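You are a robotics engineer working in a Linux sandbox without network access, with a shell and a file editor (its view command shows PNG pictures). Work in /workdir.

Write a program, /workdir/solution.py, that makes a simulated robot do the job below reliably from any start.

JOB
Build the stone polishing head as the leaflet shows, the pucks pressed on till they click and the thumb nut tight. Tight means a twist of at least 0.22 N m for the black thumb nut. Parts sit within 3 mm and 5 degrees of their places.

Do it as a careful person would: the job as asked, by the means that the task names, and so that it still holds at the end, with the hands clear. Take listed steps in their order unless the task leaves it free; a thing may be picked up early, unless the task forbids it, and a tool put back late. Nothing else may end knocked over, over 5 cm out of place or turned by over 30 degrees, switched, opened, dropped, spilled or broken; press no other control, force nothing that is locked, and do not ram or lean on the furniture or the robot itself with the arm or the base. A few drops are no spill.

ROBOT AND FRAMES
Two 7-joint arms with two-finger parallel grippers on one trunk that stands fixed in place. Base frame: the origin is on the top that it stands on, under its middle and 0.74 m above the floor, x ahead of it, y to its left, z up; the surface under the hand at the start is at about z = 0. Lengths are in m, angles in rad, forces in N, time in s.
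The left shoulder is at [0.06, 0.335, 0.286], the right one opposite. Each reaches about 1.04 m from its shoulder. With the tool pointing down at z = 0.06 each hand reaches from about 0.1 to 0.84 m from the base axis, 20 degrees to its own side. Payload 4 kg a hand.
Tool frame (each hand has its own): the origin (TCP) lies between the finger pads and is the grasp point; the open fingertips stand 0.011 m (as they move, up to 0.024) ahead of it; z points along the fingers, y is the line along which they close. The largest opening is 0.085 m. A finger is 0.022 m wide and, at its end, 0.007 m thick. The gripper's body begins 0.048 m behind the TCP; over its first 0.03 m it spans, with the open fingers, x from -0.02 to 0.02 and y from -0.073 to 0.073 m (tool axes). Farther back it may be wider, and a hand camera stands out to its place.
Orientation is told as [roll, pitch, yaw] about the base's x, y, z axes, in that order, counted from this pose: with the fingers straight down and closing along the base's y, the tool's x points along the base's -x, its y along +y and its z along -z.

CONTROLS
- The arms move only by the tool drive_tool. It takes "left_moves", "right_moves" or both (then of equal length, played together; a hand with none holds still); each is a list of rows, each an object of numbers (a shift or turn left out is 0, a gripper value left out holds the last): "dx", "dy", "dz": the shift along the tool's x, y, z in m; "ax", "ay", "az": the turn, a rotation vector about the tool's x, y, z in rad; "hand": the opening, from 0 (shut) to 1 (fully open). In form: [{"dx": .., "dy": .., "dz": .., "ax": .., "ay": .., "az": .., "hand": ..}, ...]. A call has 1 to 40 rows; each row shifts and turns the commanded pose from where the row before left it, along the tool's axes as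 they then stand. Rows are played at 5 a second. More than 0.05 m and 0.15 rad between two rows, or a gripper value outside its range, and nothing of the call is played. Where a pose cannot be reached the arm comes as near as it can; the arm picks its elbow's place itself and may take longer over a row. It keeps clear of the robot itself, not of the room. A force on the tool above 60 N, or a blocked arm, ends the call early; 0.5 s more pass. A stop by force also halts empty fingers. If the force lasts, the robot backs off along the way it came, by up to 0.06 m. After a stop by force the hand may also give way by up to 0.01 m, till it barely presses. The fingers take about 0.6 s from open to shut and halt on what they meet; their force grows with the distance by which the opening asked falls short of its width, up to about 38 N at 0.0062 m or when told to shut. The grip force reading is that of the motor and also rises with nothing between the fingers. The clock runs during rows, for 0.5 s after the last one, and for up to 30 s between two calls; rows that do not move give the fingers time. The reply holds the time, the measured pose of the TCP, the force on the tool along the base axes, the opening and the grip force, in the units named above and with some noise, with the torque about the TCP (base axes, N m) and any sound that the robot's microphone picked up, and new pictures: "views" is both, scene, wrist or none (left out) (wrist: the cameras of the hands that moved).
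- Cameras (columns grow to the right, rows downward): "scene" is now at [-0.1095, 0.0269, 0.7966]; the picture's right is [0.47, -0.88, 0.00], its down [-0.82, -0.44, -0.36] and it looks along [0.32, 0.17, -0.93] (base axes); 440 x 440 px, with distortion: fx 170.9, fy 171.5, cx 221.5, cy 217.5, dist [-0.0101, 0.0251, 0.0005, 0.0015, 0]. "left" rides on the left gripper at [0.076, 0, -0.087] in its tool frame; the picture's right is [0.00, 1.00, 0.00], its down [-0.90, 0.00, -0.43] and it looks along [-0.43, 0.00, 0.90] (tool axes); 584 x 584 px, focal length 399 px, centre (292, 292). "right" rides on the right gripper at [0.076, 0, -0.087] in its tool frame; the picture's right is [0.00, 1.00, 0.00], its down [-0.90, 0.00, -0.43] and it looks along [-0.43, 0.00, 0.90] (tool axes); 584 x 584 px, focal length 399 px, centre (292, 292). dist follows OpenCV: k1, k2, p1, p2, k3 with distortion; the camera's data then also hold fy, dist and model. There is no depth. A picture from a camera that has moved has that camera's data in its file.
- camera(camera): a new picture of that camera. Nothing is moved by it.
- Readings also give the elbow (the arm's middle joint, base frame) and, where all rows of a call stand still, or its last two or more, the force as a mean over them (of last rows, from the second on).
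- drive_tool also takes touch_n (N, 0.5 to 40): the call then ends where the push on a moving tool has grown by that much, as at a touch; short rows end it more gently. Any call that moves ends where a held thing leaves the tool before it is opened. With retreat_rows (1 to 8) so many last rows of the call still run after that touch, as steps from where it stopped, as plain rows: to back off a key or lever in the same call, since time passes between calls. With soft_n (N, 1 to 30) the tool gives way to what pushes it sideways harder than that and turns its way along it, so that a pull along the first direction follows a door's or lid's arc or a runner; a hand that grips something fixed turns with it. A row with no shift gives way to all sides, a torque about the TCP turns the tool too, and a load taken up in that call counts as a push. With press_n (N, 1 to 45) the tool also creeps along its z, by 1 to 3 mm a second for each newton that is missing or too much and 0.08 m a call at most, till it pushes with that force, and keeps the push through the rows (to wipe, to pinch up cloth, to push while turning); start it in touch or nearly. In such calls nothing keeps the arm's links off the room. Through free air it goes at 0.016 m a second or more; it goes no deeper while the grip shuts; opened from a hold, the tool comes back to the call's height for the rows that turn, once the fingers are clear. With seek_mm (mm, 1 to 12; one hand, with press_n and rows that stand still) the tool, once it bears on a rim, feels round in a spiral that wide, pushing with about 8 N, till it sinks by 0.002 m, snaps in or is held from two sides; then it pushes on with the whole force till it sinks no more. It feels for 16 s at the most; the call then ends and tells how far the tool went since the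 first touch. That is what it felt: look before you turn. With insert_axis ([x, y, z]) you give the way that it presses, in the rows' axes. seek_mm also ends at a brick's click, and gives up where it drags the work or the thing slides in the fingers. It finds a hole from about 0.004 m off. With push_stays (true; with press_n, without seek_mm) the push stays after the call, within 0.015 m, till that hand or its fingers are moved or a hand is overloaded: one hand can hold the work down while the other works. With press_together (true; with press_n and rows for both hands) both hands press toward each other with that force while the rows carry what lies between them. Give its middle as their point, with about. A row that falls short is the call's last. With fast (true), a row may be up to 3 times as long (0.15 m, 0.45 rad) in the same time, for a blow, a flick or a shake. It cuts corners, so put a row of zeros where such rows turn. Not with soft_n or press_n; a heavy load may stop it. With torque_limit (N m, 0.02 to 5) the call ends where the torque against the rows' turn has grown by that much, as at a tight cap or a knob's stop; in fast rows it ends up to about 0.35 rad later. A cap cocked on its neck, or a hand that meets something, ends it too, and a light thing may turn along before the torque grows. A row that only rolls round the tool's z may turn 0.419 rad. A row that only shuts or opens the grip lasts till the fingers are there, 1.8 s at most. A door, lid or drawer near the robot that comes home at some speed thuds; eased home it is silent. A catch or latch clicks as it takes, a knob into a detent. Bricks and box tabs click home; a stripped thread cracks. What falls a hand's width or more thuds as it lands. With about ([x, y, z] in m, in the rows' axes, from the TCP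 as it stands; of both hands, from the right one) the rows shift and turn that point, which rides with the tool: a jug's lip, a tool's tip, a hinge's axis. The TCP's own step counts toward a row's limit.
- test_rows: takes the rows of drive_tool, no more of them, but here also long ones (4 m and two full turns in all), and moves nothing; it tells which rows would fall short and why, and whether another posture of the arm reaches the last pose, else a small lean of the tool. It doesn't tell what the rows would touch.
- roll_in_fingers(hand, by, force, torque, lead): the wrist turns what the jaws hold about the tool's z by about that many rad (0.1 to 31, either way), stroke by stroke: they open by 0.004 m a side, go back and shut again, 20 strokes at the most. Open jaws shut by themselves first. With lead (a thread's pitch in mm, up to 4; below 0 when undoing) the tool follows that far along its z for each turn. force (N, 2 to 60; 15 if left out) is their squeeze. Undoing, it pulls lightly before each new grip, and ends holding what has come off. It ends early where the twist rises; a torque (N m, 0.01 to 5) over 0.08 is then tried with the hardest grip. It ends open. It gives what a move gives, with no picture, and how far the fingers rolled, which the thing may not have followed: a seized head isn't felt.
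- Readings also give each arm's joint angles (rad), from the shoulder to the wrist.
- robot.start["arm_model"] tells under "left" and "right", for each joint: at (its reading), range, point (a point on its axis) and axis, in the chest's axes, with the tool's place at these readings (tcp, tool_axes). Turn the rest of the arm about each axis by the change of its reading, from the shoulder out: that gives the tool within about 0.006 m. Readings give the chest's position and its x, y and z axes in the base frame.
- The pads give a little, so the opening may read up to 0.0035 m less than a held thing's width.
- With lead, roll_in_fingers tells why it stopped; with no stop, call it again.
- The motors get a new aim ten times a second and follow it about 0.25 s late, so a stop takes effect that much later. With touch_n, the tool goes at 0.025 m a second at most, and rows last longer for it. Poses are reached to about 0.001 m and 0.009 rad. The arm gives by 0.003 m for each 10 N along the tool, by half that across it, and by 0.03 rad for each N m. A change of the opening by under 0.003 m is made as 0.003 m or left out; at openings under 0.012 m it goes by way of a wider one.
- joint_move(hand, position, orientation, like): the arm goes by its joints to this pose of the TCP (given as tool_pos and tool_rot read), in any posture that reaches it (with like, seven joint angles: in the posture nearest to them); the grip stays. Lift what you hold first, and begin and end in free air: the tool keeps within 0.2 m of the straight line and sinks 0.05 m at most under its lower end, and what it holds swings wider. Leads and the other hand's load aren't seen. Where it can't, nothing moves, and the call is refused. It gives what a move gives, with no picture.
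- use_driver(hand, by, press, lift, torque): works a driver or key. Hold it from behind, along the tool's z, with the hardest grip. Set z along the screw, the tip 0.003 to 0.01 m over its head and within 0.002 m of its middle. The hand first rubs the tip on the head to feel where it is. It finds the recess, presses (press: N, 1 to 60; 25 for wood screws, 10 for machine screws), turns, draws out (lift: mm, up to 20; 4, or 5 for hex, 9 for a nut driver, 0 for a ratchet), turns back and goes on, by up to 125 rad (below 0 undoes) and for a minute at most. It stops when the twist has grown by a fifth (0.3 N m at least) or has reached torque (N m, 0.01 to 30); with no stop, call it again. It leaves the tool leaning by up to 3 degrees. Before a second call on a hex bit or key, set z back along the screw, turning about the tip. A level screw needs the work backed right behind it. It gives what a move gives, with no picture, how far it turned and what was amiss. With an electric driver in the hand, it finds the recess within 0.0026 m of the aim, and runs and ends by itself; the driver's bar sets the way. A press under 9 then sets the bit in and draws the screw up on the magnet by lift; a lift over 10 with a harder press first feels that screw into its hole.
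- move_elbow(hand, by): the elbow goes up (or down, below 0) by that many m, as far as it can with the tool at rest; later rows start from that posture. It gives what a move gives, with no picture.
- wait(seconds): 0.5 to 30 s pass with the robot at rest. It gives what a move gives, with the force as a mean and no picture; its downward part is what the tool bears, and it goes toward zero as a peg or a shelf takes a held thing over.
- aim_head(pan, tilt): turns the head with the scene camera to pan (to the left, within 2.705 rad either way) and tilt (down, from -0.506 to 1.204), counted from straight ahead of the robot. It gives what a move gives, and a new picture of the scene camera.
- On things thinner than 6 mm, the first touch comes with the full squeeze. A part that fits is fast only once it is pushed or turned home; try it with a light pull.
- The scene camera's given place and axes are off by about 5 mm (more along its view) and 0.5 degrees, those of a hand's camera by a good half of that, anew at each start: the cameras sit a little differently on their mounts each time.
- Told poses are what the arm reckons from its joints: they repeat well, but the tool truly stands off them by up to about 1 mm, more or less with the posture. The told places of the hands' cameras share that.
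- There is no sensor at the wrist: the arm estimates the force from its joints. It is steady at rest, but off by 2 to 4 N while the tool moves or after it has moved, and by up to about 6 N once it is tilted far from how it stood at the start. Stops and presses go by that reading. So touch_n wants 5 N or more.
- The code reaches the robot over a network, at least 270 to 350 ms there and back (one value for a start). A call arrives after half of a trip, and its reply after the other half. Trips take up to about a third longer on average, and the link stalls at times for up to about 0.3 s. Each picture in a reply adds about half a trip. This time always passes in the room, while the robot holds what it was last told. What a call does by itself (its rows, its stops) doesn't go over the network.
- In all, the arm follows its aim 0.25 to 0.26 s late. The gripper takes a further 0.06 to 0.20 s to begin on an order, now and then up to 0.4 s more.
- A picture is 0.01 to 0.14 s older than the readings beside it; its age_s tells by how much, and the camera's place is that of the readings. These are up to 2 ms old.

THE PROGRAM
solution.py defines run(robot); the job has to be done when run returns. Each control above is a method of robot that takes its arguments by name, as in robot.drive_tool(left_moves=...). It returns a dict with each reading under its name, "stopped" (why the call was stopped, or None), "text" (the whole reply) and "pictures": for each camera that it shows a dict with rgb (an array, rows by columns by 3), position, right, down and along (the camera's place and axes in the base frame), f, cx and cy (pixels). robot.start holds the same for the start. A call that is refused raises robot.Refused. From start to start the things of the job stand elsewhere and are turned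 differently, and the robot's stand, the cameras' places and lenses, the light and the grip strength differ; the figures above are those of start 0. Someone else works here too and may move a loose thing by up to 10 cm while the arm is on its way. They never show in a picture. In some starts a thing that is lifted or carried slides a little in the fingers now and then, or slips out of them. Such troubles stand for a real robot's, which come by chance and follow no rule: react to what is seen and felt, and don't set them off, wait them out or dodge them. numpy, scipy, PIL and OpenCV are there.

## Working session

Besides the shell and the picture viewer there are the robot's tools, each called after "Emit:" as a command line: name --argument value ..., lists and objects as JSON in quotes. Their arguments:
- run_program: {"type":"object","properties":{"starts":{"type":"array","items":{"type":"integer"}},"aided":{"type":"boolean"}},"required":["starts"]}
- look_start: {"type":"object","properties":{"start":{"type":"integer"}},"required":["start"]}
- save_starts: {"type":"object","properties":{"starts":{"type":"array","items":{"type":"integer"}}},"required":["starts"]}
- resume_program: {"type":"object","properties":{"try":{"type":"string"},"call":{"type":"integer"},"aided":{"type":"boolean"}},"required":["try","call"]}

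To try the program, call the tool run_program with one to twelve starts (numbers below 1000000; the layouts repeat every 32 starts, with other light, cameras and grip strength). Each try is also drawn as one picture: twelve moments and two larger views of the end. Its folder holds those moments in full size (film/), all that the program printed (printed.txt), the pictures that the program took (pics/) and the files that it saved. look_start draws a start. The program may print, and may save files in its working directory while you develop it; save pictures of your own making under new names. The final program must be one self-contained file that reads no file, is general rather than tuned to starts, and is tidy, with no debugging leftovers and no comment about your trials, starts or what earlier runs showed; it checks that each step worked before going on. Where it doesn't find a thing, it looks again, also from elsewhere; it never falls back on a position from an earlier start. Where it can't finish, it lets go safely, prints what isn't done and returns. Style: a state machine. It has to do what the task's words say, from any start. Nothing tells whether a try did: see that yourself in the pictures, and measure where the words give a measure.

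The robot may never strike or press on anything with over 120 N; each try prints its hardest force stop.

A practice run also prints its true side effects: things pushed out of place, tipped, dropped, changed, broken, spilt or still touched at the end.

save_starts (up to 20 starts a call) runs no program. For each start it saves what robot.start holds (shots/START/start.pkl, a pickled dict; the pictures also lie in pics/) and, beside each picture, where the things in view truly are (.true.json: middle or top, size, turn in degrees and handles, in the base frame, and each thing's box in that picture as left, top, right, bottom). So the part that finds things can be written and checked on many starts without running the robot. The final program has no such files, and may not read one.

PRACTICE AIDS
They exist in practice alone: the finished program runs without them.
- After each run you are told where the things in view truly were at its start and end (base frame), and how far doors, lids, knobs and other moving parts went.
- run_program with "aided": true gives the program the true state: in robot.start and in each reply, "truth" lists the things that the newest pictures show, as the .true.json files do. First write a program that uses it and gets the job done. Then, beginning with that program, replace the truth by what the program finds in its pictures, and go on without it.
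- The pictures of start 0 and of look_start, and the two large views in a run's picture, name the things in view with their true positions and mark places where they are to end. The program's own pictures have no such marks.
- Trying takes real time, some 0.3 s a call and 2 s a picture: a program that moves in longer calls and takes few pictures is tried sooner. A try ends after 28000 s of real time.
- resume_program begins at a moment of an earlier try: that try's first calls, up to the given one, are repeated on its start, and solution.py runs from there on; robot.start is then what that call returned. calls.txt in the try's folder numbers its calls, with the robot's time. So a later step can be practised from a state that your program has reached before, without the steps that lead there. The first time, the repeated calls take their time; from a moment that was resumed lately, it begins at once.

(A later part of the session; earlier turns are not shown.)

View /workdir/dev/m.png

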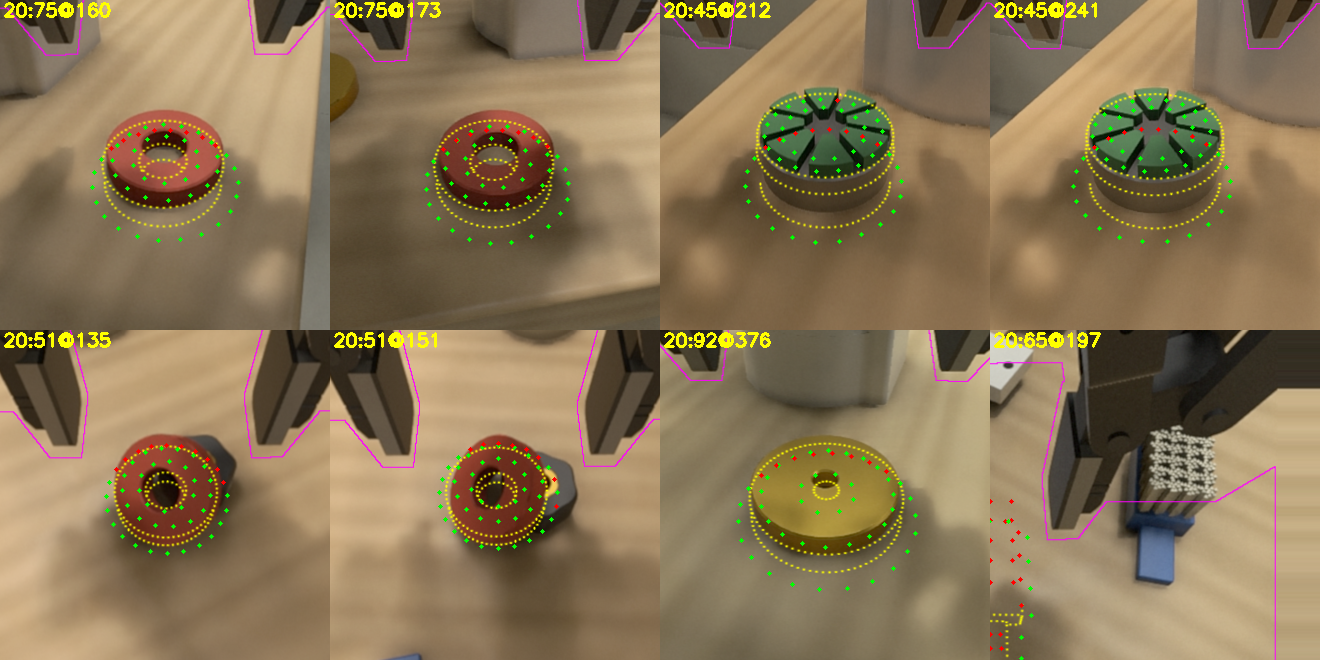

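```bash
cd /workdir; wc -l src/*.py; cat src/a_model.py src/b_vision.py
```

```text
  322 src/a_model.py
  344 src/b_vision.py
  265 src/c_arm.py
  219 src/d_table.py
  265 src/e_plan.py
  473 src/f_job.py
 1888 total
"""Builds the stone polishing head in the order of its leaflet.

Cushion rings and pucks go on the pegs of the drive disc, brush blocks in its
pockets, washer and thumb nut on its stud, and the splash ring round its rim.
Things are found by colour and then located by fitting their edges in the hand
cameras' pictures.  The class Job at the end is the state machine.

Lengths are in m and angles in rad.  A place is a 4 x 4 matrix in the base
frame.  A hand pose is [x, y, z, heading, tilt]: heading is the direction of the
hand's camera side, and tilt leans the wrist to that side about the line along
which the fingers close, so that a part held with a tilt still stays level.
"""
import contextlib
import itertools
from collections import namedtuple

import cv2
import numpy as np
from scipy import ndimage
from scipy.spatial import ConvexHull
from scipy.spatial.transform import Rotation

MM = 0.001
TURN = 2 * np.pi


# ------------------------------------------------------------------ geometry

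def wrap(angle, period=TURN):
    return (angle + period / 2) % period - period / 2


def excess(value, limit):
    return np.maximum(value - limit, 0)


def direction(angle):
    return np.stack([np.cos(angle), np.sin(angle)], axis=-1)


def length(vectors):
    return np.linalg.norm(vectors, axis=-1)


def unit(vectors):
    return vectors / np.maximum(length(vectors), 1e-12)[..., None]


def bearing(vectors):
    return np.arctan2(vectors[..., 1], vectors[..., 0])


def make_place(position, axes):
    place = np.tile(np.eye(4), np.shape(axes)[:-2] + (1, 1))
    place[..., :3, :3], place[..., :3, 3] = axes, position
    return place


def offset(step):
    """The place given by a shift (step[:3]) and a rotation vector (step[3:])."""
    return make_place(step[:3], Rotation.from_rotvec(step[3:]).as_matrix())


def level(x=0.0, y=0.0, z=0.0, yaw=0.0):
    return offset([x, y, z, 0.0, 0.0, yaw])


def apply(place, points):
    return points @ place[:3, :3].T + place[:3, 3]


def inverse(place):
    return np.linalg.inv(place)


def yaw_of(place):
    return bearing(place[:3, 0])


def circle(radius, z, count):
    return np.c_[np.reshape(radius, (-1, 1)) * direction(np.arange(count) * TURN / count), np.full(count, z)]


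def lattice(*axes):
    return np.array(list(itertools.product(*axes)), float)


# -------------------------------------------------------------------- shapes

class Shape:
    """A thing in its own frame (origin in the middle of its foot), built from sizes in mm.

    It consists of points on its edges, solids that hide such points, and marks:
    points that show a known colour.
    """

    def __init__(self):
        self.points = np.zeros((0, 3))
        self.tangents = np.zeros((0, 3))
        self.solids = []
        self.marks = []

    def loop(self, points):
        tangents = np.roll(points, -1, axis=0) - np.roll(points, 1, axis=0)
        return self._edge(points, tangents)

    def rim(self, radius, z):
        return self.loop(circle(radius, z, int(np.clip(3 * radius, 20, 140))))

    def line(self, start, end):
        span = np.subtract(end, start)
        count = max(2, int(length(span) / 2.5))
        shares = (np.arange(count) + 0.7) / (count + 0.4)
        return self._edge(start + np.outer(shares, span), np.tile(span, (count, 1)))

    def _edge(self, points, tangents):
        self.points = np.vstack([self.points, points * MM])
        self.tangents = np.vstack([self.tangents, unit(tangents)])
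        return self

    def tube(self, inner, outer, bottom, top):
        self.solids.append((np.eye(4), True, np.array([inner or -9, bottom]) * MM, np.array([outer, top]) * MM))
        return self

    def block(self, low, high):
        self.solids.append((np.eye(4), False, np.array(low) * MM, np.array(high) * MM))
        return self

    def box_edges(self, low, high):
        for start, end in itertools.combinations(lattice(*zip(low, high)), 2):
            if np.count_nonzero(end - start) == 1:
                self.line(start, end)
        return self

    def mark(self, colour, *points):
        self.marks.append((colour, np.vstack(points) * MM))
        return self

    def add(self, other, place):
        self.points = np.vstack([self.points, apply(place, other.points)])
        self.tangents = np.vstack([self.tangents, other.tangents @ place[:3, :3].T])
        self.solids += [(into @ inverse(place), *rest) for into, *rest in other.solids]
        return self

    def contains(self, points):
        inside = np.zeros(points.shape[:-1], bool)
        for into, is_round, low, high in self.solids:
            local = apply(into, points)
            if is_round:
                local = np.stack([length(local[..., :2]), local[..., 2]], axis=-1)
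            inside |= ((local > low + 0.1 * MM) & (local < high - 0.1 * MM)).all(axis=-1)
        return inside

    def hides(self, points, eye):
        """Which of the points the solids hide from the eye (both in the shape's frame)."""
        steps = np.r_[0.8, 1.5, np.arange(2.5, 62, 2.5)] * MM
        return self.contains(points[:, None] + unit(eye - points)[:, None] * steps[:, None]).any(axis=1)

    def faces(self, inner, bottom, top):
        """Points on the outside of the solids beyond a radius and between two heights, and the normals there."""
        ticks = [np.arange(low - 3.2 * MM, high + 4 * MM, MM) for low, high in zip(self.points.min(0), self.points.max(0))]
        grid = np.stack(np.meshgrid(*ticks, indexing='ij'), axis=-1)
        inside = self.contains(grid)
        wanted = (length(grid[..., :2]) > inner) & (grid[..., 2] > bottom) & (grid[..., 2] < top)
        outer = inside & ~ndimage.binary_erosion(inside) & wanted
        normals = -unit(np.stack(np.gradient(ndimage.gaussian_filter(inside.astype(float), 1)), axis=-1)[outer])
        return grid[outer] + 0.5 * MM * normals, normals

    def top(self, points):
        """How high the shape stands over these points of its ground plane."""
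        top = np.zeros(points.shape[:-1])
        for into, is_round, low, high in self.solids:
            local = points @ into[:2, :2].T + into[:2, 3]
            local = length(local)[..., None] if is_round else local
            inside = ((local >= low[:-1]) & (local <= high[:-1])).all(axis=-1)
            top = np.maximum(top, inside * (high[-1] - into[2, 3]))
        return top

    def corners(self):
        """Sets of points whose hulls together enclose the solids."""
        for into, is_round, low, high in self.solids:
            if is_round:
                rims = np.stack([circle(max(radius, 0), z, 32) for radius, z in lattice(*zip(low, high))], axis=1)
                yield from apply(inverse(into), np.hstack([rims, np.roll(rims, 1, axis=0)]))
            else:
                yield apply(inverse(into), lattice(*zip(low, high)))


def ring_shape():
    shape = Shape().rim(21.7, 9.8).rim(21.7, 0.3).rim(8.6, 9.2).rim(8.6, 0.8).tube(8.6, 21.7, 0.8, 9.2)
    return shape.mark('red', circle(12, 10, 10), circle(19, 10, 16)).mark('wood', circle(27, 0, 24))


def puck_shape():
    shape = Shape().rim(24.3, 22).rim(25, 0).rim(25, 15.6).tube(0, 25, 0, 15.6).tube(8, 24.3, 15.6, 22)
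    return shape.mark('green', circle(15, 22, 13), circle(21, 22, 19)).mark('wood', circle(30, 0, 24))


def brush_shape():
    base, tongue = ((-24, -14, 0), (24, 14, 14)), ((-51, -8, 0), (-24, 8, 5))
    shape = Shape().box_edges(*base).box_edges(*tongue).block(*base).block(*tongue)
    shape.block((-23, -13, 14), (23, 13, 34))
    shape.mark('blue', lattice((-48, -42, -36, -30), (-5, 0, 5), (5,)),
               lattice((-18, -6, 6, 18), (-14, 14), (8,)), lattice((24,), (-8, 0, 8), (8,)))
    shape.mark('bristle', lattice((-18, -9, 0, 9, 18), (-9, 0, 9), (34,)))
    return shape.mark('wood', lattice((-20, -7, 7, 20), (-19, 19), (0,)), lattice((29,), (-10, 0, 10), (0,)),
                      lattice((-48, -39, -30), (-14, 14), (0,)), lattice((-57,), (-5, 5), (0,)))


def washer_shape():
    shape = Shape().rim(27.8, 8.8).rim(28, 0).rim(4.6, 9).tube(4.6, 27.8, 0, 8.8)
    return shape.mark('brass', circle(10, 9, 8), circle(24, 9, 20)).mark('wood', circle(33, 0, 24))


def nut_shape():
    lobes = 15.8 + np.cos(6 * np.arange(54) * TURN / 54)
    shape = Shape().loop(circle(lobes - 0.8, 15.8, 54)).loop(circle(lobes, 0.8, 54)).rim(7.3, 16).rim(4.4, 15.6)
    shape.tube(0, 14, 0.8, 15.6).mark('dark', circle(12, 16, 18)).mark('brass', circle(6.1, 16, 10))
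    return shape.mark('wood', circle(22, 0, 24))


def splash_shape():
    shape = Shape().rim(107, 28).rim(100.7, 28).rim(107, 0).rim(100.7, 0).tube(100.7, 107, 0, 28)
    return shape.mark('brass', circle(104, 28, 60)).mark('wood', circle(116, 0, 30), circle(88, 0, 30))


PLATE = 18 * MM
PEGS = [level(yaw=k * TURN / 3) @ level(70 * MM, 0, PLATE) for k in range(3)]
POCKETS = [level(yaw=(k + 0.5) * TURN / 3) @ level(68 * MM, 0, PLATE) for k in range(3)]


def disc_shape():
    shape = Shape().rim(108, 7).rim(98.5, 18).rim(100, 16.5).tube(0, 108, 0, 7).tube(0, 100, 7, 16.5)
    shape.tube(0, 98.5, 16.5, 18).rim(3, 43).tube(0, 4, 18, 42)
    peg = Shape().rim(6, 20).rim(8, 18).rim(8, 0).tube(0, 8, 0, 18).tube(0, 6, 18, 20)
    pocket = Shape().block((24.6, -17.6, 0), (27.6, 17.6, 6)).line((24.6, -14, 0), (24.6, 14, 0))
    for side in (-1, 1):
        near, far = sorted((14.6 * side, 17.6 * side))
        pocket.block((-27.6, near, 0), (24.6, far, 4))
        pocket.line((-24, near, 0), (24, near, 0)).line((-24, far, 0), (24, far, 0))
    for peg_place, pocket_place in zip(PEGS, POCKETS):
        shape.add(peg, peg_place).add(pocket, pocket_place)
    shape.mark('steel', circle(35, 18, 12), circle(96, 18, 36), circle(105, 7, 24))
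    return shape.mark('wood', circle(116, 0, 48))


def leaflet_top(points):
    """How high a leaflet on its stand is; x runs back from the middle of its front edge."""
    depth, side = np.moveaxis(points, -1, 0)
    return ((depth > 0) & (depth < 0.195) & (abs(side) < 0.212)) * np.minimum(0.006 + 1.74 * depth, 0.268)


# radius: of the whole thing.  period: the turn after which it looks the same (0 if round).
# patch: colour, inner and outer radius and height of the patch by which it is spotted.
# band: the heights between which it has that colour.  width: between the fingers.
# squeeze: the opening asked for to hold it (rubber must stay round).  tips: how high over its
# foot the fingertips stay.
Kind = namedtuple('Kind', 'name shape radius period patch band width squeeze tips')
DISC = Kind('drive disc', disc_shape(), 0.108, TURN, ('steel', 0.0, 0.104, 0.014), None, None, None, None)
RING = Kind('cushion ring', ring_shape(), 0.022, 0, ('red', 0.009, 0.021, 0.007), (0, 0.01), 0.044, 0.041, 0.0018)
PUCK = Kind('puck', puck_shape(), 0.025, 0, ('green', 0.009, 0.024, 0.021), (0.017, 0.022), 0.05, 0, 0.003)
BRUSH = Kind('brush block', brush_shape(), 0.028, TURN, ('blue', 0.0, 0.007, 0.006), (0, 0.014), 0.028, 0, 0.007)
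WASHER = Kind('washer', washer_shape(), 0.028, 0, ('brass', 0.006, 0.027, 0.007), (0, 0.009), 0.056, 0, 0.0018)
NUT = Kind('thumb nut', nut_shape(), 0.017, TURN / 6, ('dark', 0.008, 0.016, 0.012), (0, 0.016), 0.032, 0, 0.0045)
SPLASH = Kind('splash ring', splash_shape(), 0.107, 0, ('brass', 0.1, 0.108, 0.022), (0, 0.028), 0.0063, 0, 0.014)
PARTS = (SPLASH, RING, PUCK, BRUSH, WASHER, NUT)
SPLASH_WALL = 0.1039

# site: the part's place on the disc.  entry and stop: the heights of its foot where it meets
# its guide and where it comes to bear.
Step = namedtuple('Step', 'kind site entry stop')
STEPS = ([Step(RING, peg, 0.038, 0.018) for peg in PEGS]
         + [Step(PUCK, peg @ level(z=0.010), 0.038, 0.029) for peg in PEGS]
         + [Step(BRUSH, pocket, 0.024, 0.018) for pocket in POCKETS]
         + [Step(WASHER, level(z=0.0235), 0.043, 0.0235),
            Step(NUT, level(z=0.033), 0.043, 0.040),
            Step(SPLASH, level(z=0.007), 0.018, 0.007)])
THREAD_PITCH = 0.00125


# ---------------------------------------------------------------------- hand

FULL_OPENING = 0.085
FINGER_HALF_WIDTH = 0.011
CAMERA = make_place((0.076, 0, -0.087), np.transpose([(0, 1, 0), (-0.903, 0, -0.430), (-0.430, 0, 0.903)]))


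def tip_reach(opening):
    """How far the fingertips stand ahead of the TCP."""
    return np.sqrt(0.0567 ** 2 - (opening / 2 - 0.0055) ** 2) - 0.032


def finger_pieces(opening):
    """The fingers, their links and the palm as tapered boxes (8 corners each) in the tool frame."""
    tip, pad = tip_reach(opening), opening / 2
    finger = np.vstack([lattice((-0.011, 0.011), (pad, pad + 0.007), (tip,)),
                        lattice((-0.012, 0.012), (pad, pad + 0.013), (tip - 0.038,))])
    links = np.vstack([lattice((-0.02, 0.02), (pad + 0.002, pad + 0.032), (tip - 0.034,)),
                       lattice((-0.02, 0.02), (0.008, 0.075), (-0.06,))])
    palm = lattice((-0.02, 0.02), (-0.03, 0.03), (-0.048, -0.06))
    return [finger, finger * [1, -1, 1], links, links * [1, -1, 1], palm]


HAND_BODY = [lattice((-0.036, 0.036), (-0.04, 0.04), (-0.062, -0.33)),
             lattice((-0.022, 0.022), (-0.075, 0.075), (-0.06, -0.095)),
             lattice((0.036, 0.096), (-0.03, 0.03), (-0.082, -0.17)),
             lattice((-0.06, -0.036), (-0.03, 0.03), (-0.072, -0.118))]


def skin(corners, spacing):
    """Points spread over the faces of a tapered box."""
    cube = corners.reshape(2, 2, 2, 3)
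    counts = [int(length(np.diff(cube, axis=axis)).max() / spacing) + 2 for axis in range(3)]
    shares = lattice(*[np.linspace(0, 1, count) for count in counts])
    shares = shares[(shares % 1 == 0).any(axis=1)]
    return np.einsum('na,nb,nc,abcd->nd', *np.stack([1 - shares.T, shares.T], axis=-1), cube)


def hand_points(opening):
    pieces = finger_pieces(opening) + HAND_BODY
    spacings = (0.008, 0.008, 0.02, 0.02) + (0.04,) * 5
    return np.vstack([skin(piece, spacing) for piece, spacing in zip(pieces, spacings)])


# -------------------------------------------------------------------- vision

def chroma(rgb):
    """Brightness, and red and blue against green on a log scale."""
    smooth = cv2.GaussianBlur(rgb.astype(np.float32), (0, 0), 1.0)
    log = np.log(smooth + 6)
    return smooth, np.stack([log[..., 0] - log[..., 1], log[..., 2] - log[..., 1]], axis=-1)


def wood_tone(pictures):
    """The chroma of the table top in one camera's pictures: the most orange of their common colours."""
    smooth, tones = chroma(np.vstack([picture['rgb'] for picture in pictures]))
    tones = tones[(smooth[..., 1] > 45) & (tones[..., 0] < 0.45) & (tones[..., 1] > -0.7)]
    orange = tones @ [0.5, -0.87]
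    tone = tones[orange > np.percentile(orange, 80)].mean(axis=0)
    for _ in range(6):
        tone = tones[length(tones - tone) < 0.09].mean(axis=0)
    return tone


class View:
    """A picture with its camera.  `clear` tells the pixels that the own hand leaves free."""
< truncated lines 355-403 >
...r] & self.clear, self.project(points))

    def without(self, place, hulls, margin):
        """A copy of `clear` without the hulls of these sets of points, grown by a margin in pixels."""
        covered = np.zeros(self.clear.shape, np.uint8)
        for points in hulls:
            pixels = np.rint(self.project(apply(place, points))).astype(np.int32)
            cv2.fillConvexPoly(covered, cv2.convexHull(pixels), 1)
        return self.clear & ~cv2.dilate(covered, np.ones((2 * margin + 1,) * 2, np.uint8)).astype(bool)

    def cover(self, centres, radius):
        """Takes balls round these points, such as an arm's links, out of `clear`."""
        covered = np.zeros(self.clear.shape, np.uint8)
        depths = (centres - self.eye) @ self.place[:3, 2]
        for centre, depth in zip(centres[depths > 0.04], depths[depths > 0.04]):
            size = self.focal * radius * length(centre - self.eye) / depth ** 2
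            if length(centre - self.eye) < 2.2 * depth:
                cv2.circle(covered, np.rint(self.project(centre)).astype(int).tolist(), int(size), 1, -1)
        self.clear &= covered == 0

    def contrast(self, colour, known):
        """A layer that is up to 1 where a colour stands out, -1 where it is not, and 0 on the known things."""
        clear = np.all([self.clear] + [self.without(thing.place, thing.kind.shape.corners(), 3) for thing in known], 0)
        shown = 1.0 * (self.colours[colour] & clear)
        common = excess(cv2.GaussianBlur(shown, (0, 0), 40), 0.3) / 0.7
        return cv2.GaussianBlur(np.where(self.colours[colour], shown - common, -1.0 * self.clear), (0, 0), 1.0)

    def edge_strength(self, pixels, normals, reach):
        """The colour gradient across each edge point, at steps of half a pixel within the reach."""
        steps = np.arange(-2 * reach - 4, 2 * reach + 5) / 2
        across = pixels[:, None] + normals[:, None] * steps[:, None]
        along = normals[:, None, ::-1] * [1, -1]
        profile = sum(cv2.remap(self.rgb, (across + k * along).astype(np.float32), None, cv2.INTER_LINEAR,
                                borderMode=cv2.BORDER_REPLICATE) for k in (-1.2, 0, 1.2)) / 3
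        profile = 2 * profile - 1.3 * profile.mean(axis=-1, keepdims=True)  # Hue counts more than shade.
        return 2 * length(ndimage.gaussian_filter1d(profile, 1.2, axis=1, order=1))[:, 4:-4]


def match(view, shape, place, span, step, yaws=(0.0,), least=0.65):
    """Shifts and turns a shape till its marks best show their colours.  Gives (score, place).

    At least the share `least` of the marks has to be in view for a full score.
    """
    shifts = np.arange(-round(span / step), round(span / step) + 1) * step
    shifts = lattice(shifts, shifts, (0,))
    best = (0.0, place)
    for yaw in yaws:
        turned = place @ level(yaw=yaw)
        eye = apply(inverse(turned), view.eye)
        shares = []
        for colour, points in shape.marks:
            pixels = view.project(apply(turned, points[~shape.hides(points, eye)]) + shifts[:, None])
            seen = view.read(view.clear, pixels)
            hits = (view.read(view.colours[colour], pixels) & seen).sum(axis=1)
            shares.append(hits / np.maximum(seen.sum(axis=1), least * seen.shape[1] + 1e-6))
        scores = np.prod(shares, axis=0)
        if scores.max() > best[0]:
            top = shifts[scores.argmax()]
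            plateau = (scores > 0.97 * scores.max()) & (length(shifts - top) < 4 * step)
            best = (scores.max(), level(*shifts[plateau].mean(axis=0)) @ turned)
    return best


def candidates(view, kind):
    """Points of the table over which a patch of the kind's colour and size lies."""
    colour, inner, outer, height = kind.patch
    cell = 0.002 if outer < 0.05 else 0.004
    ticks = np.arange(-0.5, 0.5, cell)
    middle = view.eye + view.place[:3, 2] * view.eye[2] / max(-view.place[2, 2], 0.7)
    ground = np.stack(np.broadcast_arrays(middle[0] + ticks[:, None], middle[1] + ticks, height), axis=-1)
    patch = view.shows(colour, ground).astype(np.float32)
    side = np.arange(-int(outer / cell) - 10, int(outer / cell) + 11) * cell
    radius = np.hypot(side[:, None], side)
    inside = (radius >= inner) & (radius <= outer)
    beyond = (radius > outer + 5 * cell) & (radius < outer + 10 * cell)
    response = cv2.filter2D(patch, -1, inside / inside.sum() - beyond / beyond.sum(), borderType=cv2.BORDER_CONSTANT)
    peaks = (response > 0.3) & (response == ndimage.maximum_filter(response, 15))
    return ground[peaks][np.argsort(-response[peaks])][:, :2]


def spot(view, kind):
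    """The score and place of each thing of a kind that a picture shows standing on the table."""
    found, tried = [], []
    for point in candidates(view, kind):
        if len(tried) == 14 or any(length(point - other) < 0.025 for other in tried):
            continue
        tried.append(point)
        place = level(*point)
        if kind is BRUSH:
            _, place = match(view, kind.shape, place, 0.045, 0.005, np.arange(24) * TURN / 24)
        yaws = np.arange(-3, 4) * 0.05 if kind is BRUSH else (0.0,)
        score, place = match(view, kind.shape, place, 0.01, 0.0015, yaws)
        if score > 0.4:
            found.append((score, place))
    found.sort(key=lambda sighting: -sighting[0])
    return [(score, place) for i, (score, place) in enumerate(found)
            if all(length(place[:2, 3] - better[:2, 3]) > 1.2 * kind.radius for _, better in found[:i])]


class Edges:
    """The points on a shape's edges that a view can see."""

    def __init__(self, view, shape, place, clear=None):
        clear = view.clear if clear is None else clear
        keep = view.read(clear, view.project(apply(place, shape.points)))
        keep[keep] = ~shape.hides(shape.points[keep], apply(inverse(place), view.eye))
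        self.view, self.points, self.tangents = view, shape.points[keep], shape.tangents[keep]

    def linearise(self, project, count):
        """Pixels, normals and the motion across the edge per unit of each of the parameters."""
        pixels = project(self.points, np.zeros(count))
        along = project(self.points + self.tangents * 1e-4, np.zeros(count)) - pixels
        normals = unit(along[:, ::-1] * [1, -1])
        motion = [((project(self.points, step) - pixels) * normals).sum(axis=1) for step in np.eye(count) * 1e-5]
        return pixels, normals, np.transpose(motion) / 1e-5

    def misses(self, pixels, normals, reach):
        """How far the picture's edge lies from each point, and how much that counts."""
        strength = self.view.edge_strength(pixels, normals, reach)
        peak = strength.argmax(axis=1)
        inner = np.clip(peak, 1, 4 * reach - 1)
        before, top, after = (strength[np.arange(len(peak)), inner + k] for k in (-1, 0, 1))
        miss = (inner + 0.5 * (before - after) / np.minimum(before - 2 * top + after, -1e-6)) / 2 - reach
        sure = (peak == inner) * np.clip((top - 2.5) / 6, 0, 1)
        return np.where(sure > 0, miss, 0), sure


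def robust_step(motion, miss, sure, prior, sigma):
    """The least-squares step that removes the misses, with a pull of the parameters back by `prior`."""
    free = sigma > 0
    step = np.zeros(len(sigma))
    for scale in (2.0, 1.0, 0.6, 0.6):
        weights = 0.2 * sure / (1 + ((miss - motion @ step) / scale) ** 2)
        weighted = motion[:, free].T * weights
        step[free] = np.linalg.solve(weighted @ motion[:, free] + np.diag(sigma[free] ** -2.0),
                                     weighted @ miss - prior[free] / sigma[free] ** 2)
    return step


Fit = namedtuple('Fit', 'place share')


def fit(view, shape, place, span, sigma, clear=None):
    """Lays a shape's edges on the picture's.  Gives the place and the share of edge points that agree.

    span and sigma hold, for the three shifts and three turns in the shape's frame, how far
    to search and how far the place may be off (0: not at all).
    """
    span, sigma, moved = np.array(span, float), np.array(sigma, float), np.zeros(6)
    edges = Edges(view, shape, place, clear)
    if len(edges.points) < 12:
        return Fit(place, 0.0)

    def project(points, step):
        return view.project(apply(place @ offset(moved + step), points))

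    for _ in range(2):
        pixels, normals, motion = edges.linearise(project, 6)
        travel = np.percentile(abs(motion), 90, axis=0) * span
        most = 15 if np.count_nonzero(span) < 3 else 8
        counts = np.minimum(np.ceil(travel), most).astype(int)
        steps = lattice(*[np.linspace(-s, s, 2 * n + 1) for s, n in zip(span, counts)])
        shifts = steps @ motion.T
        reach = int(abs(shifts).max()) + 2
        strength = view.edge_strength(pixels, normals, reach)
        strength = strength / (strength + 12)
        strength = ndimage.gaussian_filter1d(strength, max(1.0, travel.max() / most), axis=1)
        scores = strength[np.arange(len(pixels)), np.rint(2 * (shifts + reach)).astype(int)].sum(axis=1)
        moved += steps[scores.argmax()]
        span = span * 1.5 / np.maximum(counts, 1.5)
    edges = Edges(view, shape, place @ offset(moved), clear)
    if len(edges.points) < 12:
        return Fit(place, 0.0)
    for reach in (3, 2, 2, 2):
        pixels, normals, motion = edges.linearise(project, 6)
        miss, sure = edges.misses(pixels, normals, reach)
        moved += robust_step(motion, miss, sure, moved, sigma)
    tolerance = np.clip(0.6 * MM * view.focal / length(view.eye - place[:3, 3]), 1.0, 1.7)
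    return Fit(place @ offset(moved), np.mean((sure > 0.15) & (abs(miss) < tolerance)))


def best_turn(view, shape, place, period, clear=None):
    """The place, turned about its z so that the shape's edges meet the strongest edges of the picture."""
    def strength(turned):
        edges = Edges(view, shape, turned, clear)
        if len(edges.points) < 12:
            return 0.0
        pixels, normals, _ = edges.linearise(lambda points, _: view.project(apply(turned, points)), 1)
        peaks = view.edge_strength(pixels, normals, 2).max(axis=1)
        return np.mean(peaks / (peaks + 12))

    return max((place @ level(yaw=yaw) for yaw in np.arange(-period / 2, period / 2, 0.03)), key=strength)


def fit_at_any_depth(view, kind, shape, place):
    """Fits a thing in the view of a camera that may sit a centimetre off along its axis."""
    turn, fits = 0.1 * bool(kind.period), []
    for depth in np.linspace(-0.012, 0.012, 7):
        _, start = match(view, kind.shape, level(*depth * view.place[:3, 2]) @ place, 0.012, 0.0015)
        fits.append(fit(view, shape, start, (0.003, 0.003, 0, 0, 0, turn), (0.01, 0.01, 0.01, 0.01, 0.01, turn)))
    return max(fits, key=lambda found: found.share)


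def find_astray(views, kind, centre, known, floor):
    """Searches all places and leans near a point for a part whose colour the known things do not account for.

    floor gives the height of what is known to stand under any points.  Gives the share of the
    part that shows its colour, and its place.
    """
    random = np.random.default_rng(0)
    points, normals = kind.shape.faces(kind.patch[1], *kind.band)
    middle = level(*points.mean(axis=0))
    layers = [view.contrast(kind.patch[0], [thing for thing in known if thing.kind.patch[0] == kind.patch[0]])
              for view in views]

    def agreement(places, count, strictness):
        """The area in the pictures that speaks for each place, and the whole area that the part covers."""
        chosen = random.choice(len(points), count)
        axes = places[:, :3, :3].transpose(0, 2, 1)
        spots, facing = places[:, None, :3, 3] + points[chosen] @ axes, normals[chosen] @ axes
        areas = np.array([excess((facing * (view.eye - spots)).sum(axis=-1), 0) / length(view.eye - spots) ** 3
                          for view in views])
        values = np.array([view.read(layer, view.project(spots)) for view, layer in zip(views, layers)])
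        values = np.maximum(values, -strictness) - 2 * (spots[..., 2] < floor(spots) - 0.002)
        return (areas * values).mean(axis=(0, 2)), areas.mean(axis=(0, 2))

    def scatter(count, lean, yaw):
        leans = Rotation.from_rotvec(random.normal(size=(count, 3)) * (lean, lean, 0))
        return (leans * Rotation.from_rotvec(random.normal(size=(count, 3)) * (0, 0, yaw))).as_matrix()

    seeds = np.r_[centre[:2], 0] + random.uniform((-0.2, -0.2, 0), (0.2, 0.2, 0.08), (300000, 3))
    seeds = seeds[seeds[:, 2] > floor(seeds)]
    seeds = seeds[np.argsort(-sum(view.read(layer, view.project(seeds)) for view, layer in zip(views, layers)))]
    seeds, axes = seeds[np.geomspace(20, 4000, 8000).astype(int) - 20], scatter(8000, 0.6, 9)
    places = make_place(seeds - (axes @ random.choice(points, 8000)[..., None])[..., 0], axes)
    for spread, strictness in zip(np.geomspace(0.01, 0.0004, 30), np.linspace(0.1, 1.5, 30)):
        best = places[np.argsort(-agreement(places, 300, strictness)[0])[:int(20 + 12000 * spread)]]
        turn = spread / max(kind.radius, 0.025)
        steps = make_place(random.normal(size=(700, 3)) * spread / 2, scatter(700, turn, turn))
        places = np.vstack([best, random.choice(best, 700) @ middle @ steps @ inverse(middle)])
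    scores, areas = agreement(best, 3000, 1)
    place = best[scores.argmax()]
    if place[2, 2] < 0 and kind not in (PUCK, BRUSH):  # The others look the same both ways up.
        place = place @ middle @ offset([0, 0, 0, np.pi, 0, 0]) @ inverse(middle)
    return (scores / areas)[scores.argmax()], place


def fit_mount(views, shape, places, guess, turn):
    """Finds how the camera sits on its mount from several views of one thing on the table.

    places holds where each view by itself puts the thing, and turn how far its yaw may be off.
    Gives the mount's error, the thing's place and the share of edge points that agree.
    """
    sigma = np.array([0.003, 0.003, 0.005, 0.006, 0.006, 0.006, 0.01, 0.01, 0.0003, 0.002, 0.002, turn])
    edges = [Edges(view, shape, place) for view, place in zip(views, places)]
    state = np.zeros(12)
    for round_ in range(7):
        rows = []
        for edge, place in zip(edges, places):
            def project(points, step, view=edge.view):
                total = state + step
                return view.project(apply(guess @ offset(total[6:]), points), view.told @ offset(total[:6]))

            pixels, normals, motion = edge.linearise(project, 12)
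            if round_ < 3:
                miss = ((edge.view.project(apply(place, edge.points)) - pixels) * normals).sum(axis=1)
                rows.append((motion, miss, np.ones(len(miss))))
            else:
                rows.append((motion, *edge.misses(pixels, normals, 2)))
        motion, miss, sure = (np.concatenate(column) for column in zip(*rows))
        state += robust_step(motion, miss, sure, state, sigma)
    return state[:6], guess @ offset(state[6:]), np.mean((sure > 0.15) & (abs(miss) < 1.0))
```

```bash
cd /workdir; sed -n 20,85p src/b_vision.py; cat src/c_arm.py
```

```text
    return tone


class View:
    """A picture with its camera.  `clear` tells the pixels that the own hand leaves free."""

    def __init__(self, picture, tone, mount=(0,) * 6):
        self.rgb = picture['rgb'].astype(np.float32)
        if 'dist' in picture:
            lens = np.array([[picture['f'], 0, picture['cx']], [0, picture['f'], picture['cy']], [0, 0, 1]])
            self.rgb = cv2.undistort(self.rgb, lens, np.asarray(picture['dist']))
        left, _, right = np.linalg.svd(np.column_stack([picture[axis] for axis in ('right', 'down', 'along')]))
        self.told = make_place(picture['position'], left @ right)
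        self.place = self.told @ offset(mount)
        self.focal = picture['f']
        self.centre = np.array([picture['cx'], picture['cy']]) - 0.5
        self.clear = np.zeros(self.rgb.shape[:2], bool)
        self.clear[3:-3, 3:-3] = True
        self.colours = self._classify(tone)

    def _classify(self, tone):
        smooth, tones = chroma(self.rgb)
        red, blue = np.moveaxis(tones - tone, -1, 0)
        orange = 0.5 * red - 0.87 * blue
        wood = (abs(0.87 * red + 0.5 * blue) < 0.08) & (orange > -0.14) & (orange < 0.2)
        usual, bright = np.percentile(smooth[wood, 1], (50, 90)) if wood.any() else (110, 130)
        light = smooth[..., 1] / usual
        glare = smooth[..., :2].min(axis=-1) > 235
        colours = {'wood': wood & ~glare, 'red': (red > 0.3) & (blue > -0.25),
                   'green': (red < -0.33) & (blue < 0.2), 'blue': (blue > 0.44) & (red < -0.24),
                   'brass': (blue < -0.26) & (red < 0.3) | glare}
        colours['table'] = colours['wood'] & (smooth[..., 1] > 0.5 * bright)  # A wall in shade has the hue of wood.
        colours['steel'] = (orange < -0.17) & ~colours['green'] & ~colours['blue'] | glare
        colours['dark'] = colours['steel'] & (light < 0.65) | (light < 0.2)
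        colours['bristle'] = (orange < -0.08) & ~colours['green'] & ~colours['blue']
        return colours

    @property
    def eye(self):
        return self.place[:3, 3]

    def project(self, points, place=None):
        place = self.place if place is None else place
        local = (points - place[:3, 3]) @ place[:3, :3]
        flat = np.clip(local[..., :2] / np.maximum(local[..., 2:], 1e-3), -4, 4)
        return flat * self.focal + self.centre

    def read(self, layer, pixels):
        """The values of a layer at the pixels; those outside read as its border."""
        index = np.clip(np.rint(pixels), 0, np.array(layer.shape[::-1]) - 1).astype(int)
        return layer[index[..., 1], index[..., 0]]

    def shows(self, colour, points):
        return self.read(self.colours[colour] & self.clear, self.project(points))

    def without(self, place, hulls, margin):
        """A copy of `clear` without the hulls of these sets of points, grown by a margin in pixels."""
        covered = np.zeros(self.clear.shape, np.uint8)
        for points in hulls:
            pixels = np.rint(self.project(apply(place, points))).astype(np.int32)
            cv2.fillConvexPoly(covered, cv2.convexHull(pixels), 1)
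        return self.clear & ~cv2.dilate(covered, np.ones((2 * margin + 1,) * 2, np.uint8)).astype(bool)

    def cover(self, centres, radius):
        """Takes balls round these points, such as an arm's links, out of `clear`."""
        covered = np.zeros(self.clear.shape, np.uint8)


# ---------------------------------------------------------------------- arms

UPPER_ARM, FOREARM, HAND_LENGTH, LINK_RADIUS = 0.4208, 0.3143, 0.3095, 0.05
ROW_SHIFT, ROW_TURN = 0.045, 0.14
FINGERS_DOWN = np.diag([-1.0, 1.0, -1.0])


class Setback(Exception):
    """A step did not work; the state machine recovers from it."""


def tool_axes(poses):
    heading, tilt = np.moveaxis(np.asarray(poses, float)[..., 3:], -1, 0)
    cos, sin = np.cos(heading), np.sin(heading)
    x = np.stack([cos * np.cos(tilt), sin * np.cos(tilt), -np.sin(tilt)], axis=-1)
    y = np.stack([sin, -cos, np.zeros_like(heading)], axis=-1)
    return np.stack([x, y, np.cross(x, y)], axis=-1)


def pose_place(poses):
    return make_place(poses[..., :3], tool_axes(poses))


def place_pose(places):
    """The nearest poses to these places; the line along which the fingers close is level in a pose."""
    heading, tilt = wrap(bearing(places[..., :3, 1]) + TURN / 4), np.arctan2(-places[..., 2, 0], -places[..., 2, 2])
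    return np.concatenate([places[..., :3, 3], np.stack([heading, tilt], axis=-1)], axis=-1)


def raised(poses, height):
    return poses + np.array([0, 0, height, 0, 0])


def difference(start, end):
    """The shift and the rotation vector, in the axes of start, that lead to end."""
    step = inverse(start) @ end
    return np.r_[step[:3, 3], Rotation.from_matrix(step[:3, :3]).as_rotvec()]


def corner_angle(side, other_side, opposite):
    return np.arccos(np.clip((side ** 2 + other_side ** 2 - opposite ** 2) / (2 * side * other_side), -1, 1))


class Body:
    """The link to the robot, with its newest readings."""

    def __init__(self, robot):
        self.robot, self.readings = robot, dict(robot.start)
        self.clicked = False  # set when a click is heard
        self.arms = [Arm(self, 'left'), Arm(self, 'right')]

    def call(self, control, **arguments):
        try:
            reply = getattr(self.robot, control)(**arguments)
        except self.robot.Refused as refusal:
            raise Setback(f'{control} was refused: {refusal}') from refusal
        self.readings.update(reply)
        self.clicked |= any('heard' in line and ('snap' in line or 'click' in line)
                            for line in reply['text'].splitlines())
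        return reply

    def mask(self, view, readings, owner=None):
        """Takes the arms out of what a view counts as clear, but for the forearm and hand that carry the camera."""
        for arm in self.arms:
            axes = Rotation.from_euler('xyz', readings[f'{arm.name}_tool_rot']).as_matrix() @ FINGERS_DOWN
            tip = np.array(readings[f'{arm.name}_tool_pos'])
            chain = [arm.shoulder * [1, 1, 0.12], arm.shoulder, readings[f'{arm.name}_elbow'],
                     tip - HAND_LENGTH * axes[:, 2], tip]
            for start, end in list(zip(chain, chain[1:]))[:2 if arm is owner else 4]:
                view.cover(np.linspace(start, end, 14), LINK_RADIUS)
        return view

    def look_round(self):
        """Views of the head's camera to all sides."""
        pictures = [self.call('aim_head', pan=pan, tilt=1.05)['pictures']['scene'] for pan in (-2.2, -1.1, 0, 1.1, 2.2)]
        tone = wood_tone(pictures)
        return [self.mask(View(picture, tone), self.readings) for picture in pictures]


class Arm:
    """One arm with its hand and camera."""

    def __init__(self, body, name):
        self.body, self.name, self.side = body, name, 1 if name == 'left' else -1
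        joints = body.readings['arm_model'][name]['point']
        self.shoulder = np.add(body.readings['chest position'], [*joints[0][:2], joints[1][2]])
        self.tone = None
        self.mount = np.zeros(6)
        self.calibrated = False

    def reading(self, name):
        return self.body.readings[f'{self.name}_{name}']

    @property
    def place(self):
        axes = Rotation.from_euler('xyz', self.reading('tool_rot')).as_matrix() @ FINGERS_DOWN
        return make_place(self.reading('tool_pos'), axes)

    @property
    def pose(self):
        return place_pose(self.place)

    @property
    def opening(self):
        return self.reading('grip_width')

    @property
    def wrist(self):
        return apply(self.place, np.array([0, 0, -HAND_LENGTH]))

    # What poses would be like.

    def posture(self, poses):
        """The joint angles (n x 7) that give these poses with the elbow straight up, and the wrists."""
        axes = tool_axes(poses)
        wrists = poses[:, :3] - HAND_LENGTH * axes[..., 2] - self.shoulder
        span, azimuth = length(wrists), bearing(wrists)
        lean = np.arccos(wrists[:, 2] / span) - corner_angle(UPPER_ARM, span, FOREARM)
        bend = np.pi - corner_angle(UPPER_ARM, FOREARM, span)
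        rest = Rotation.from_euler('ZY', np.c_[azimuth, lean + bend]).inv().as_matrix() @ axes
        joints = np.c_[-azimuth, lean, 0 * lean, bend, bearing(rest[:, :2, 2]), np.arccos(rest[:, 2, 2].clip(-1, 1)),
                       np.arctan2(-rest[:, 2, 1], rest[:, 2, 0])]
        joints[:, ::2] *= self.side
        return joints, wrists

    def strain(self, poses):
        """How awkward the poses are for the joints; infinite where they are out of reach."""
        joints, wrists = self.posture(poses)
        swing, _, _, _, roll, pitch, twist = abs(joints.T)
        span = length(wrists)
        possible = ((span > 0.248) & (span < 0.726) & (length(wrists[:, :2]) > 0.17)
                    & (swing < 2.9) & (roll < 1.4) & (pitch < 1.98) & (twist < 2.7))
        strain = (0.06 * twist ** 2 + 2 * excess(twist, 2.2) + 2 * excess(0.3, pitch) + excess(roll, 0.6)
                  + excess(swing, 2.2) + 20 * excess(span, 0.69) + 20 * excess(0.26, span))
        return np.where(possible, strain, np.inf)

    def costs(self, poses, points, relief):
        """Strain plus the risk that the links, or these points of the tool frame, touch something."""
        flat = poses.reshape(-1, 5)
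        costs = self.strain(flat) if len(flat) else np.zeros(0)
        reached = flat[np.isfinite(costs)]
        if len(reached):
            joints, wrists = self.posture(reached)
            azimuth, lean = bearing(wrists), joints[:, 1]
            elbows = UPPER_ARM * np.c_[direction(azimuth) * np.sin(lean)[:, None], np.cos(lean)]
            across = np.c_[direction(azimuth + TURN / 4), 0 * lean]
            links = [self.shoulder + elbows + share * (wrists - elbows) + side * LINK_RADIUS * across
                     for share in np.linspace(0, 1, 8) for side in (-1, 0, 1)]
            links = np.stack(links, axis=1) - [0, 0, LINK_RADIUS]
            swung = self.shoulder + np.stack([elbows + side * 0.13 * across for side in (-1, 1)], axis=1)
            hands = reached[:, None, :3] + points @ tool_axes(reached).transpose(0, 2, 1)
            costs[np.isfinite(costs)] += (
                relief.risk(np.hstack([hands, links])) + relief.overhang(np.hstack([hands[:, ::5], links, swung]))
                + sum(arm.crowding(hands if arm is self else np.hstack([hands, links])) for arm in self.body.arms))
        return costs.reshape(poses.shape[:-1])

    def crowding(self, points):
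        """For each set of points, the risk of meeting this arm's shoulder."""
        gaps = np.where(points[..., 2] > 0.21, length(points[..., :2] - self.shoulder[:2]), 1).min(axis=-1)
        return np.where(gaps < 0.084, np.inf, 30 * excess(0.105, gaps))

    def around(self, azimuth, radius, height, twist=0.0, tilt=0.0):
        """The pose whose wrist lies in that direction from the shoulder, that far out and that high."""
        pose = np.r_[self.shoulder[:2] + radius * direction(azimuth), height, azimuth - twist, tilt]
        pose[:3] += HAND_LENGTH * tool_axes(pose)[:, 2]
        return pose

    # Moves.

    def rows(self, places, pace=ROW_SHIFT, spin=ROW_TURN):
        """Rows that lead from where the tool is through these places."""
        rows, start = [], self.place
        for end in places:
            step = difference(start, end)
            count = int(max(length(step[:3]) / pace, length(step[3:]) / spin)) + 1
            stations = [start @ offset(step * k / count) for k in range(count + 1)]
            rows += [dict(zip(('dx', 'dy', 'dz', 'ax', 'ay', 'az'), difference(*pair).tolist()))
                     for pair in zip(stations, stations[1:])]
            start = end
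        return rows

    def play(self, rows, **options):
        reply = self.body.call('drive_tool', **{f'{self.name}_moves': rows}, **options)
        if 'out of reach' in reply['text']:
            raise Setback(f'the {self.name} arm fell short')
        return reply

    def move(self, *places, pace=ROW_SHIFT, **options):
        """Moves through free air and comes to rest."""
        reply = self.play(self.rows(places, pace) + [{}], **options)
        if reply['stopped']:
            raise Setback(reply['stopped'])

    def rise(self, height):
        self.move(level(z=height) @ self.place, pace=0.015)

    def follow(self, legs):
        """Moves along a route, and keeps the elbow from swinging out."""
        if legs is None:
            raise Setback(f'no clear way for the {self.name} hand')
        for leg in legs:
            self.move(*[pose_place(pose) for pose in leg])
            across = direction(bearing(self.wrist - self.shoulder) + TURN / 4)
            if abs((self.reading('elbow') - self.shoulder)[:2] @ across) > 0.05:
                self.body.call('move_elbow', hand=self.name, by=0.2)

    def jump(self, pose):
        """Goes by the joints to a pose high over the table, with the elbow straight up."""
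        orientation = Rotation.from_matrix(tool_axes(pose) @ FINGERS_DOWN).as_euler('xyz')
        self.body.call('joint_move', hand=self.name, position=pose[:3].tolist(), orientation=orientation.tolist(),
                       like=self.posture(pose[None])[0][0].tolist())

    def lower(self, depth, force=8.0, pace=0.004):
        """Goes straight down till the push on the tool has grown by that force.  Tells if it has."""
        rows = self.rows([level(z=-depth) @ self.place], max(pace, depth / 36))
        return bool(self.play(rows + [{}], touch_n=force)['stopped'])

    def seek(self, force):
        """From a touch, feels round for the way in, and pushes straight down till the load bears again."""
        self.play([{}] * 3, press_n=force, seek_mm=3, insert_axis=(-self.place[2, :3]).tolist())

    def press(self, force):
        """From a touch, pushes down till it clicks, gives way or bears that force, and eases off again."""
        floor, most = self.place[2, 3] - 0.004, self.reading('ft_force')[2] + force
        down, up = (self.rows([level(z=step) @ self.place]) for step in (-0.003, 0.003))
        for count in range(1, 14):
            stopped = self.play(down + [{}] * 2)['stopped']
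            if stopped or self.body.clicked or self.reading('ft_force')[2] > most or self.place[2, 3] < floor:
                break
        self.play(up * (1 if stopped else count) + [{}])

    def swing(self, centre, angle, end=None, **options):
        """Turns the tool about the vertical through a point, while it drifts to the place `end`."""
        def arc(start, share):
            return level(*centre, 0, angle * share) @ level(*-centre) @ start

        drift = np.zeros(6) if end is None else difference(self.place, arc(end, -1))
        shares = np.linspace(0, 1, int(abs(angle) / 0.13) + 2)[1:]
        places = [arc(self.place @ offset(drift * share), share) for share in shares]
        return self.play(self.rows(places) + [{}], **options)

    def grip(self, opening):
        self.play([{'hand': min(opening / FULL_OPENING, 1.0)}])

    def pause(self):
        self.play([{}] * 3)

    # Pictures.

    def picture(self):
        """A picture of the hand's camera, taken at rest, with the readings that belong to it."""
        return self.play([{}], views='wrist')['pictures'][self.name], dict(self.body.readings)

    def view(self, picture, readings):
        """The view of a picture, without the pixels that the robot itself may cover."""
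        view = View(picture, self.tone, self.mount)
        tool = view.told @ inverse(CAMERA)
        fingers = finger_pieces(readings[f'{self.name}_grip_width'])
        view.clear = view.without(tool, fingers, 4 if self.calibrated else 16)
        return self.body.mask(view, readings, self)

    def look(self):
        return self.view(*self.picture())
```

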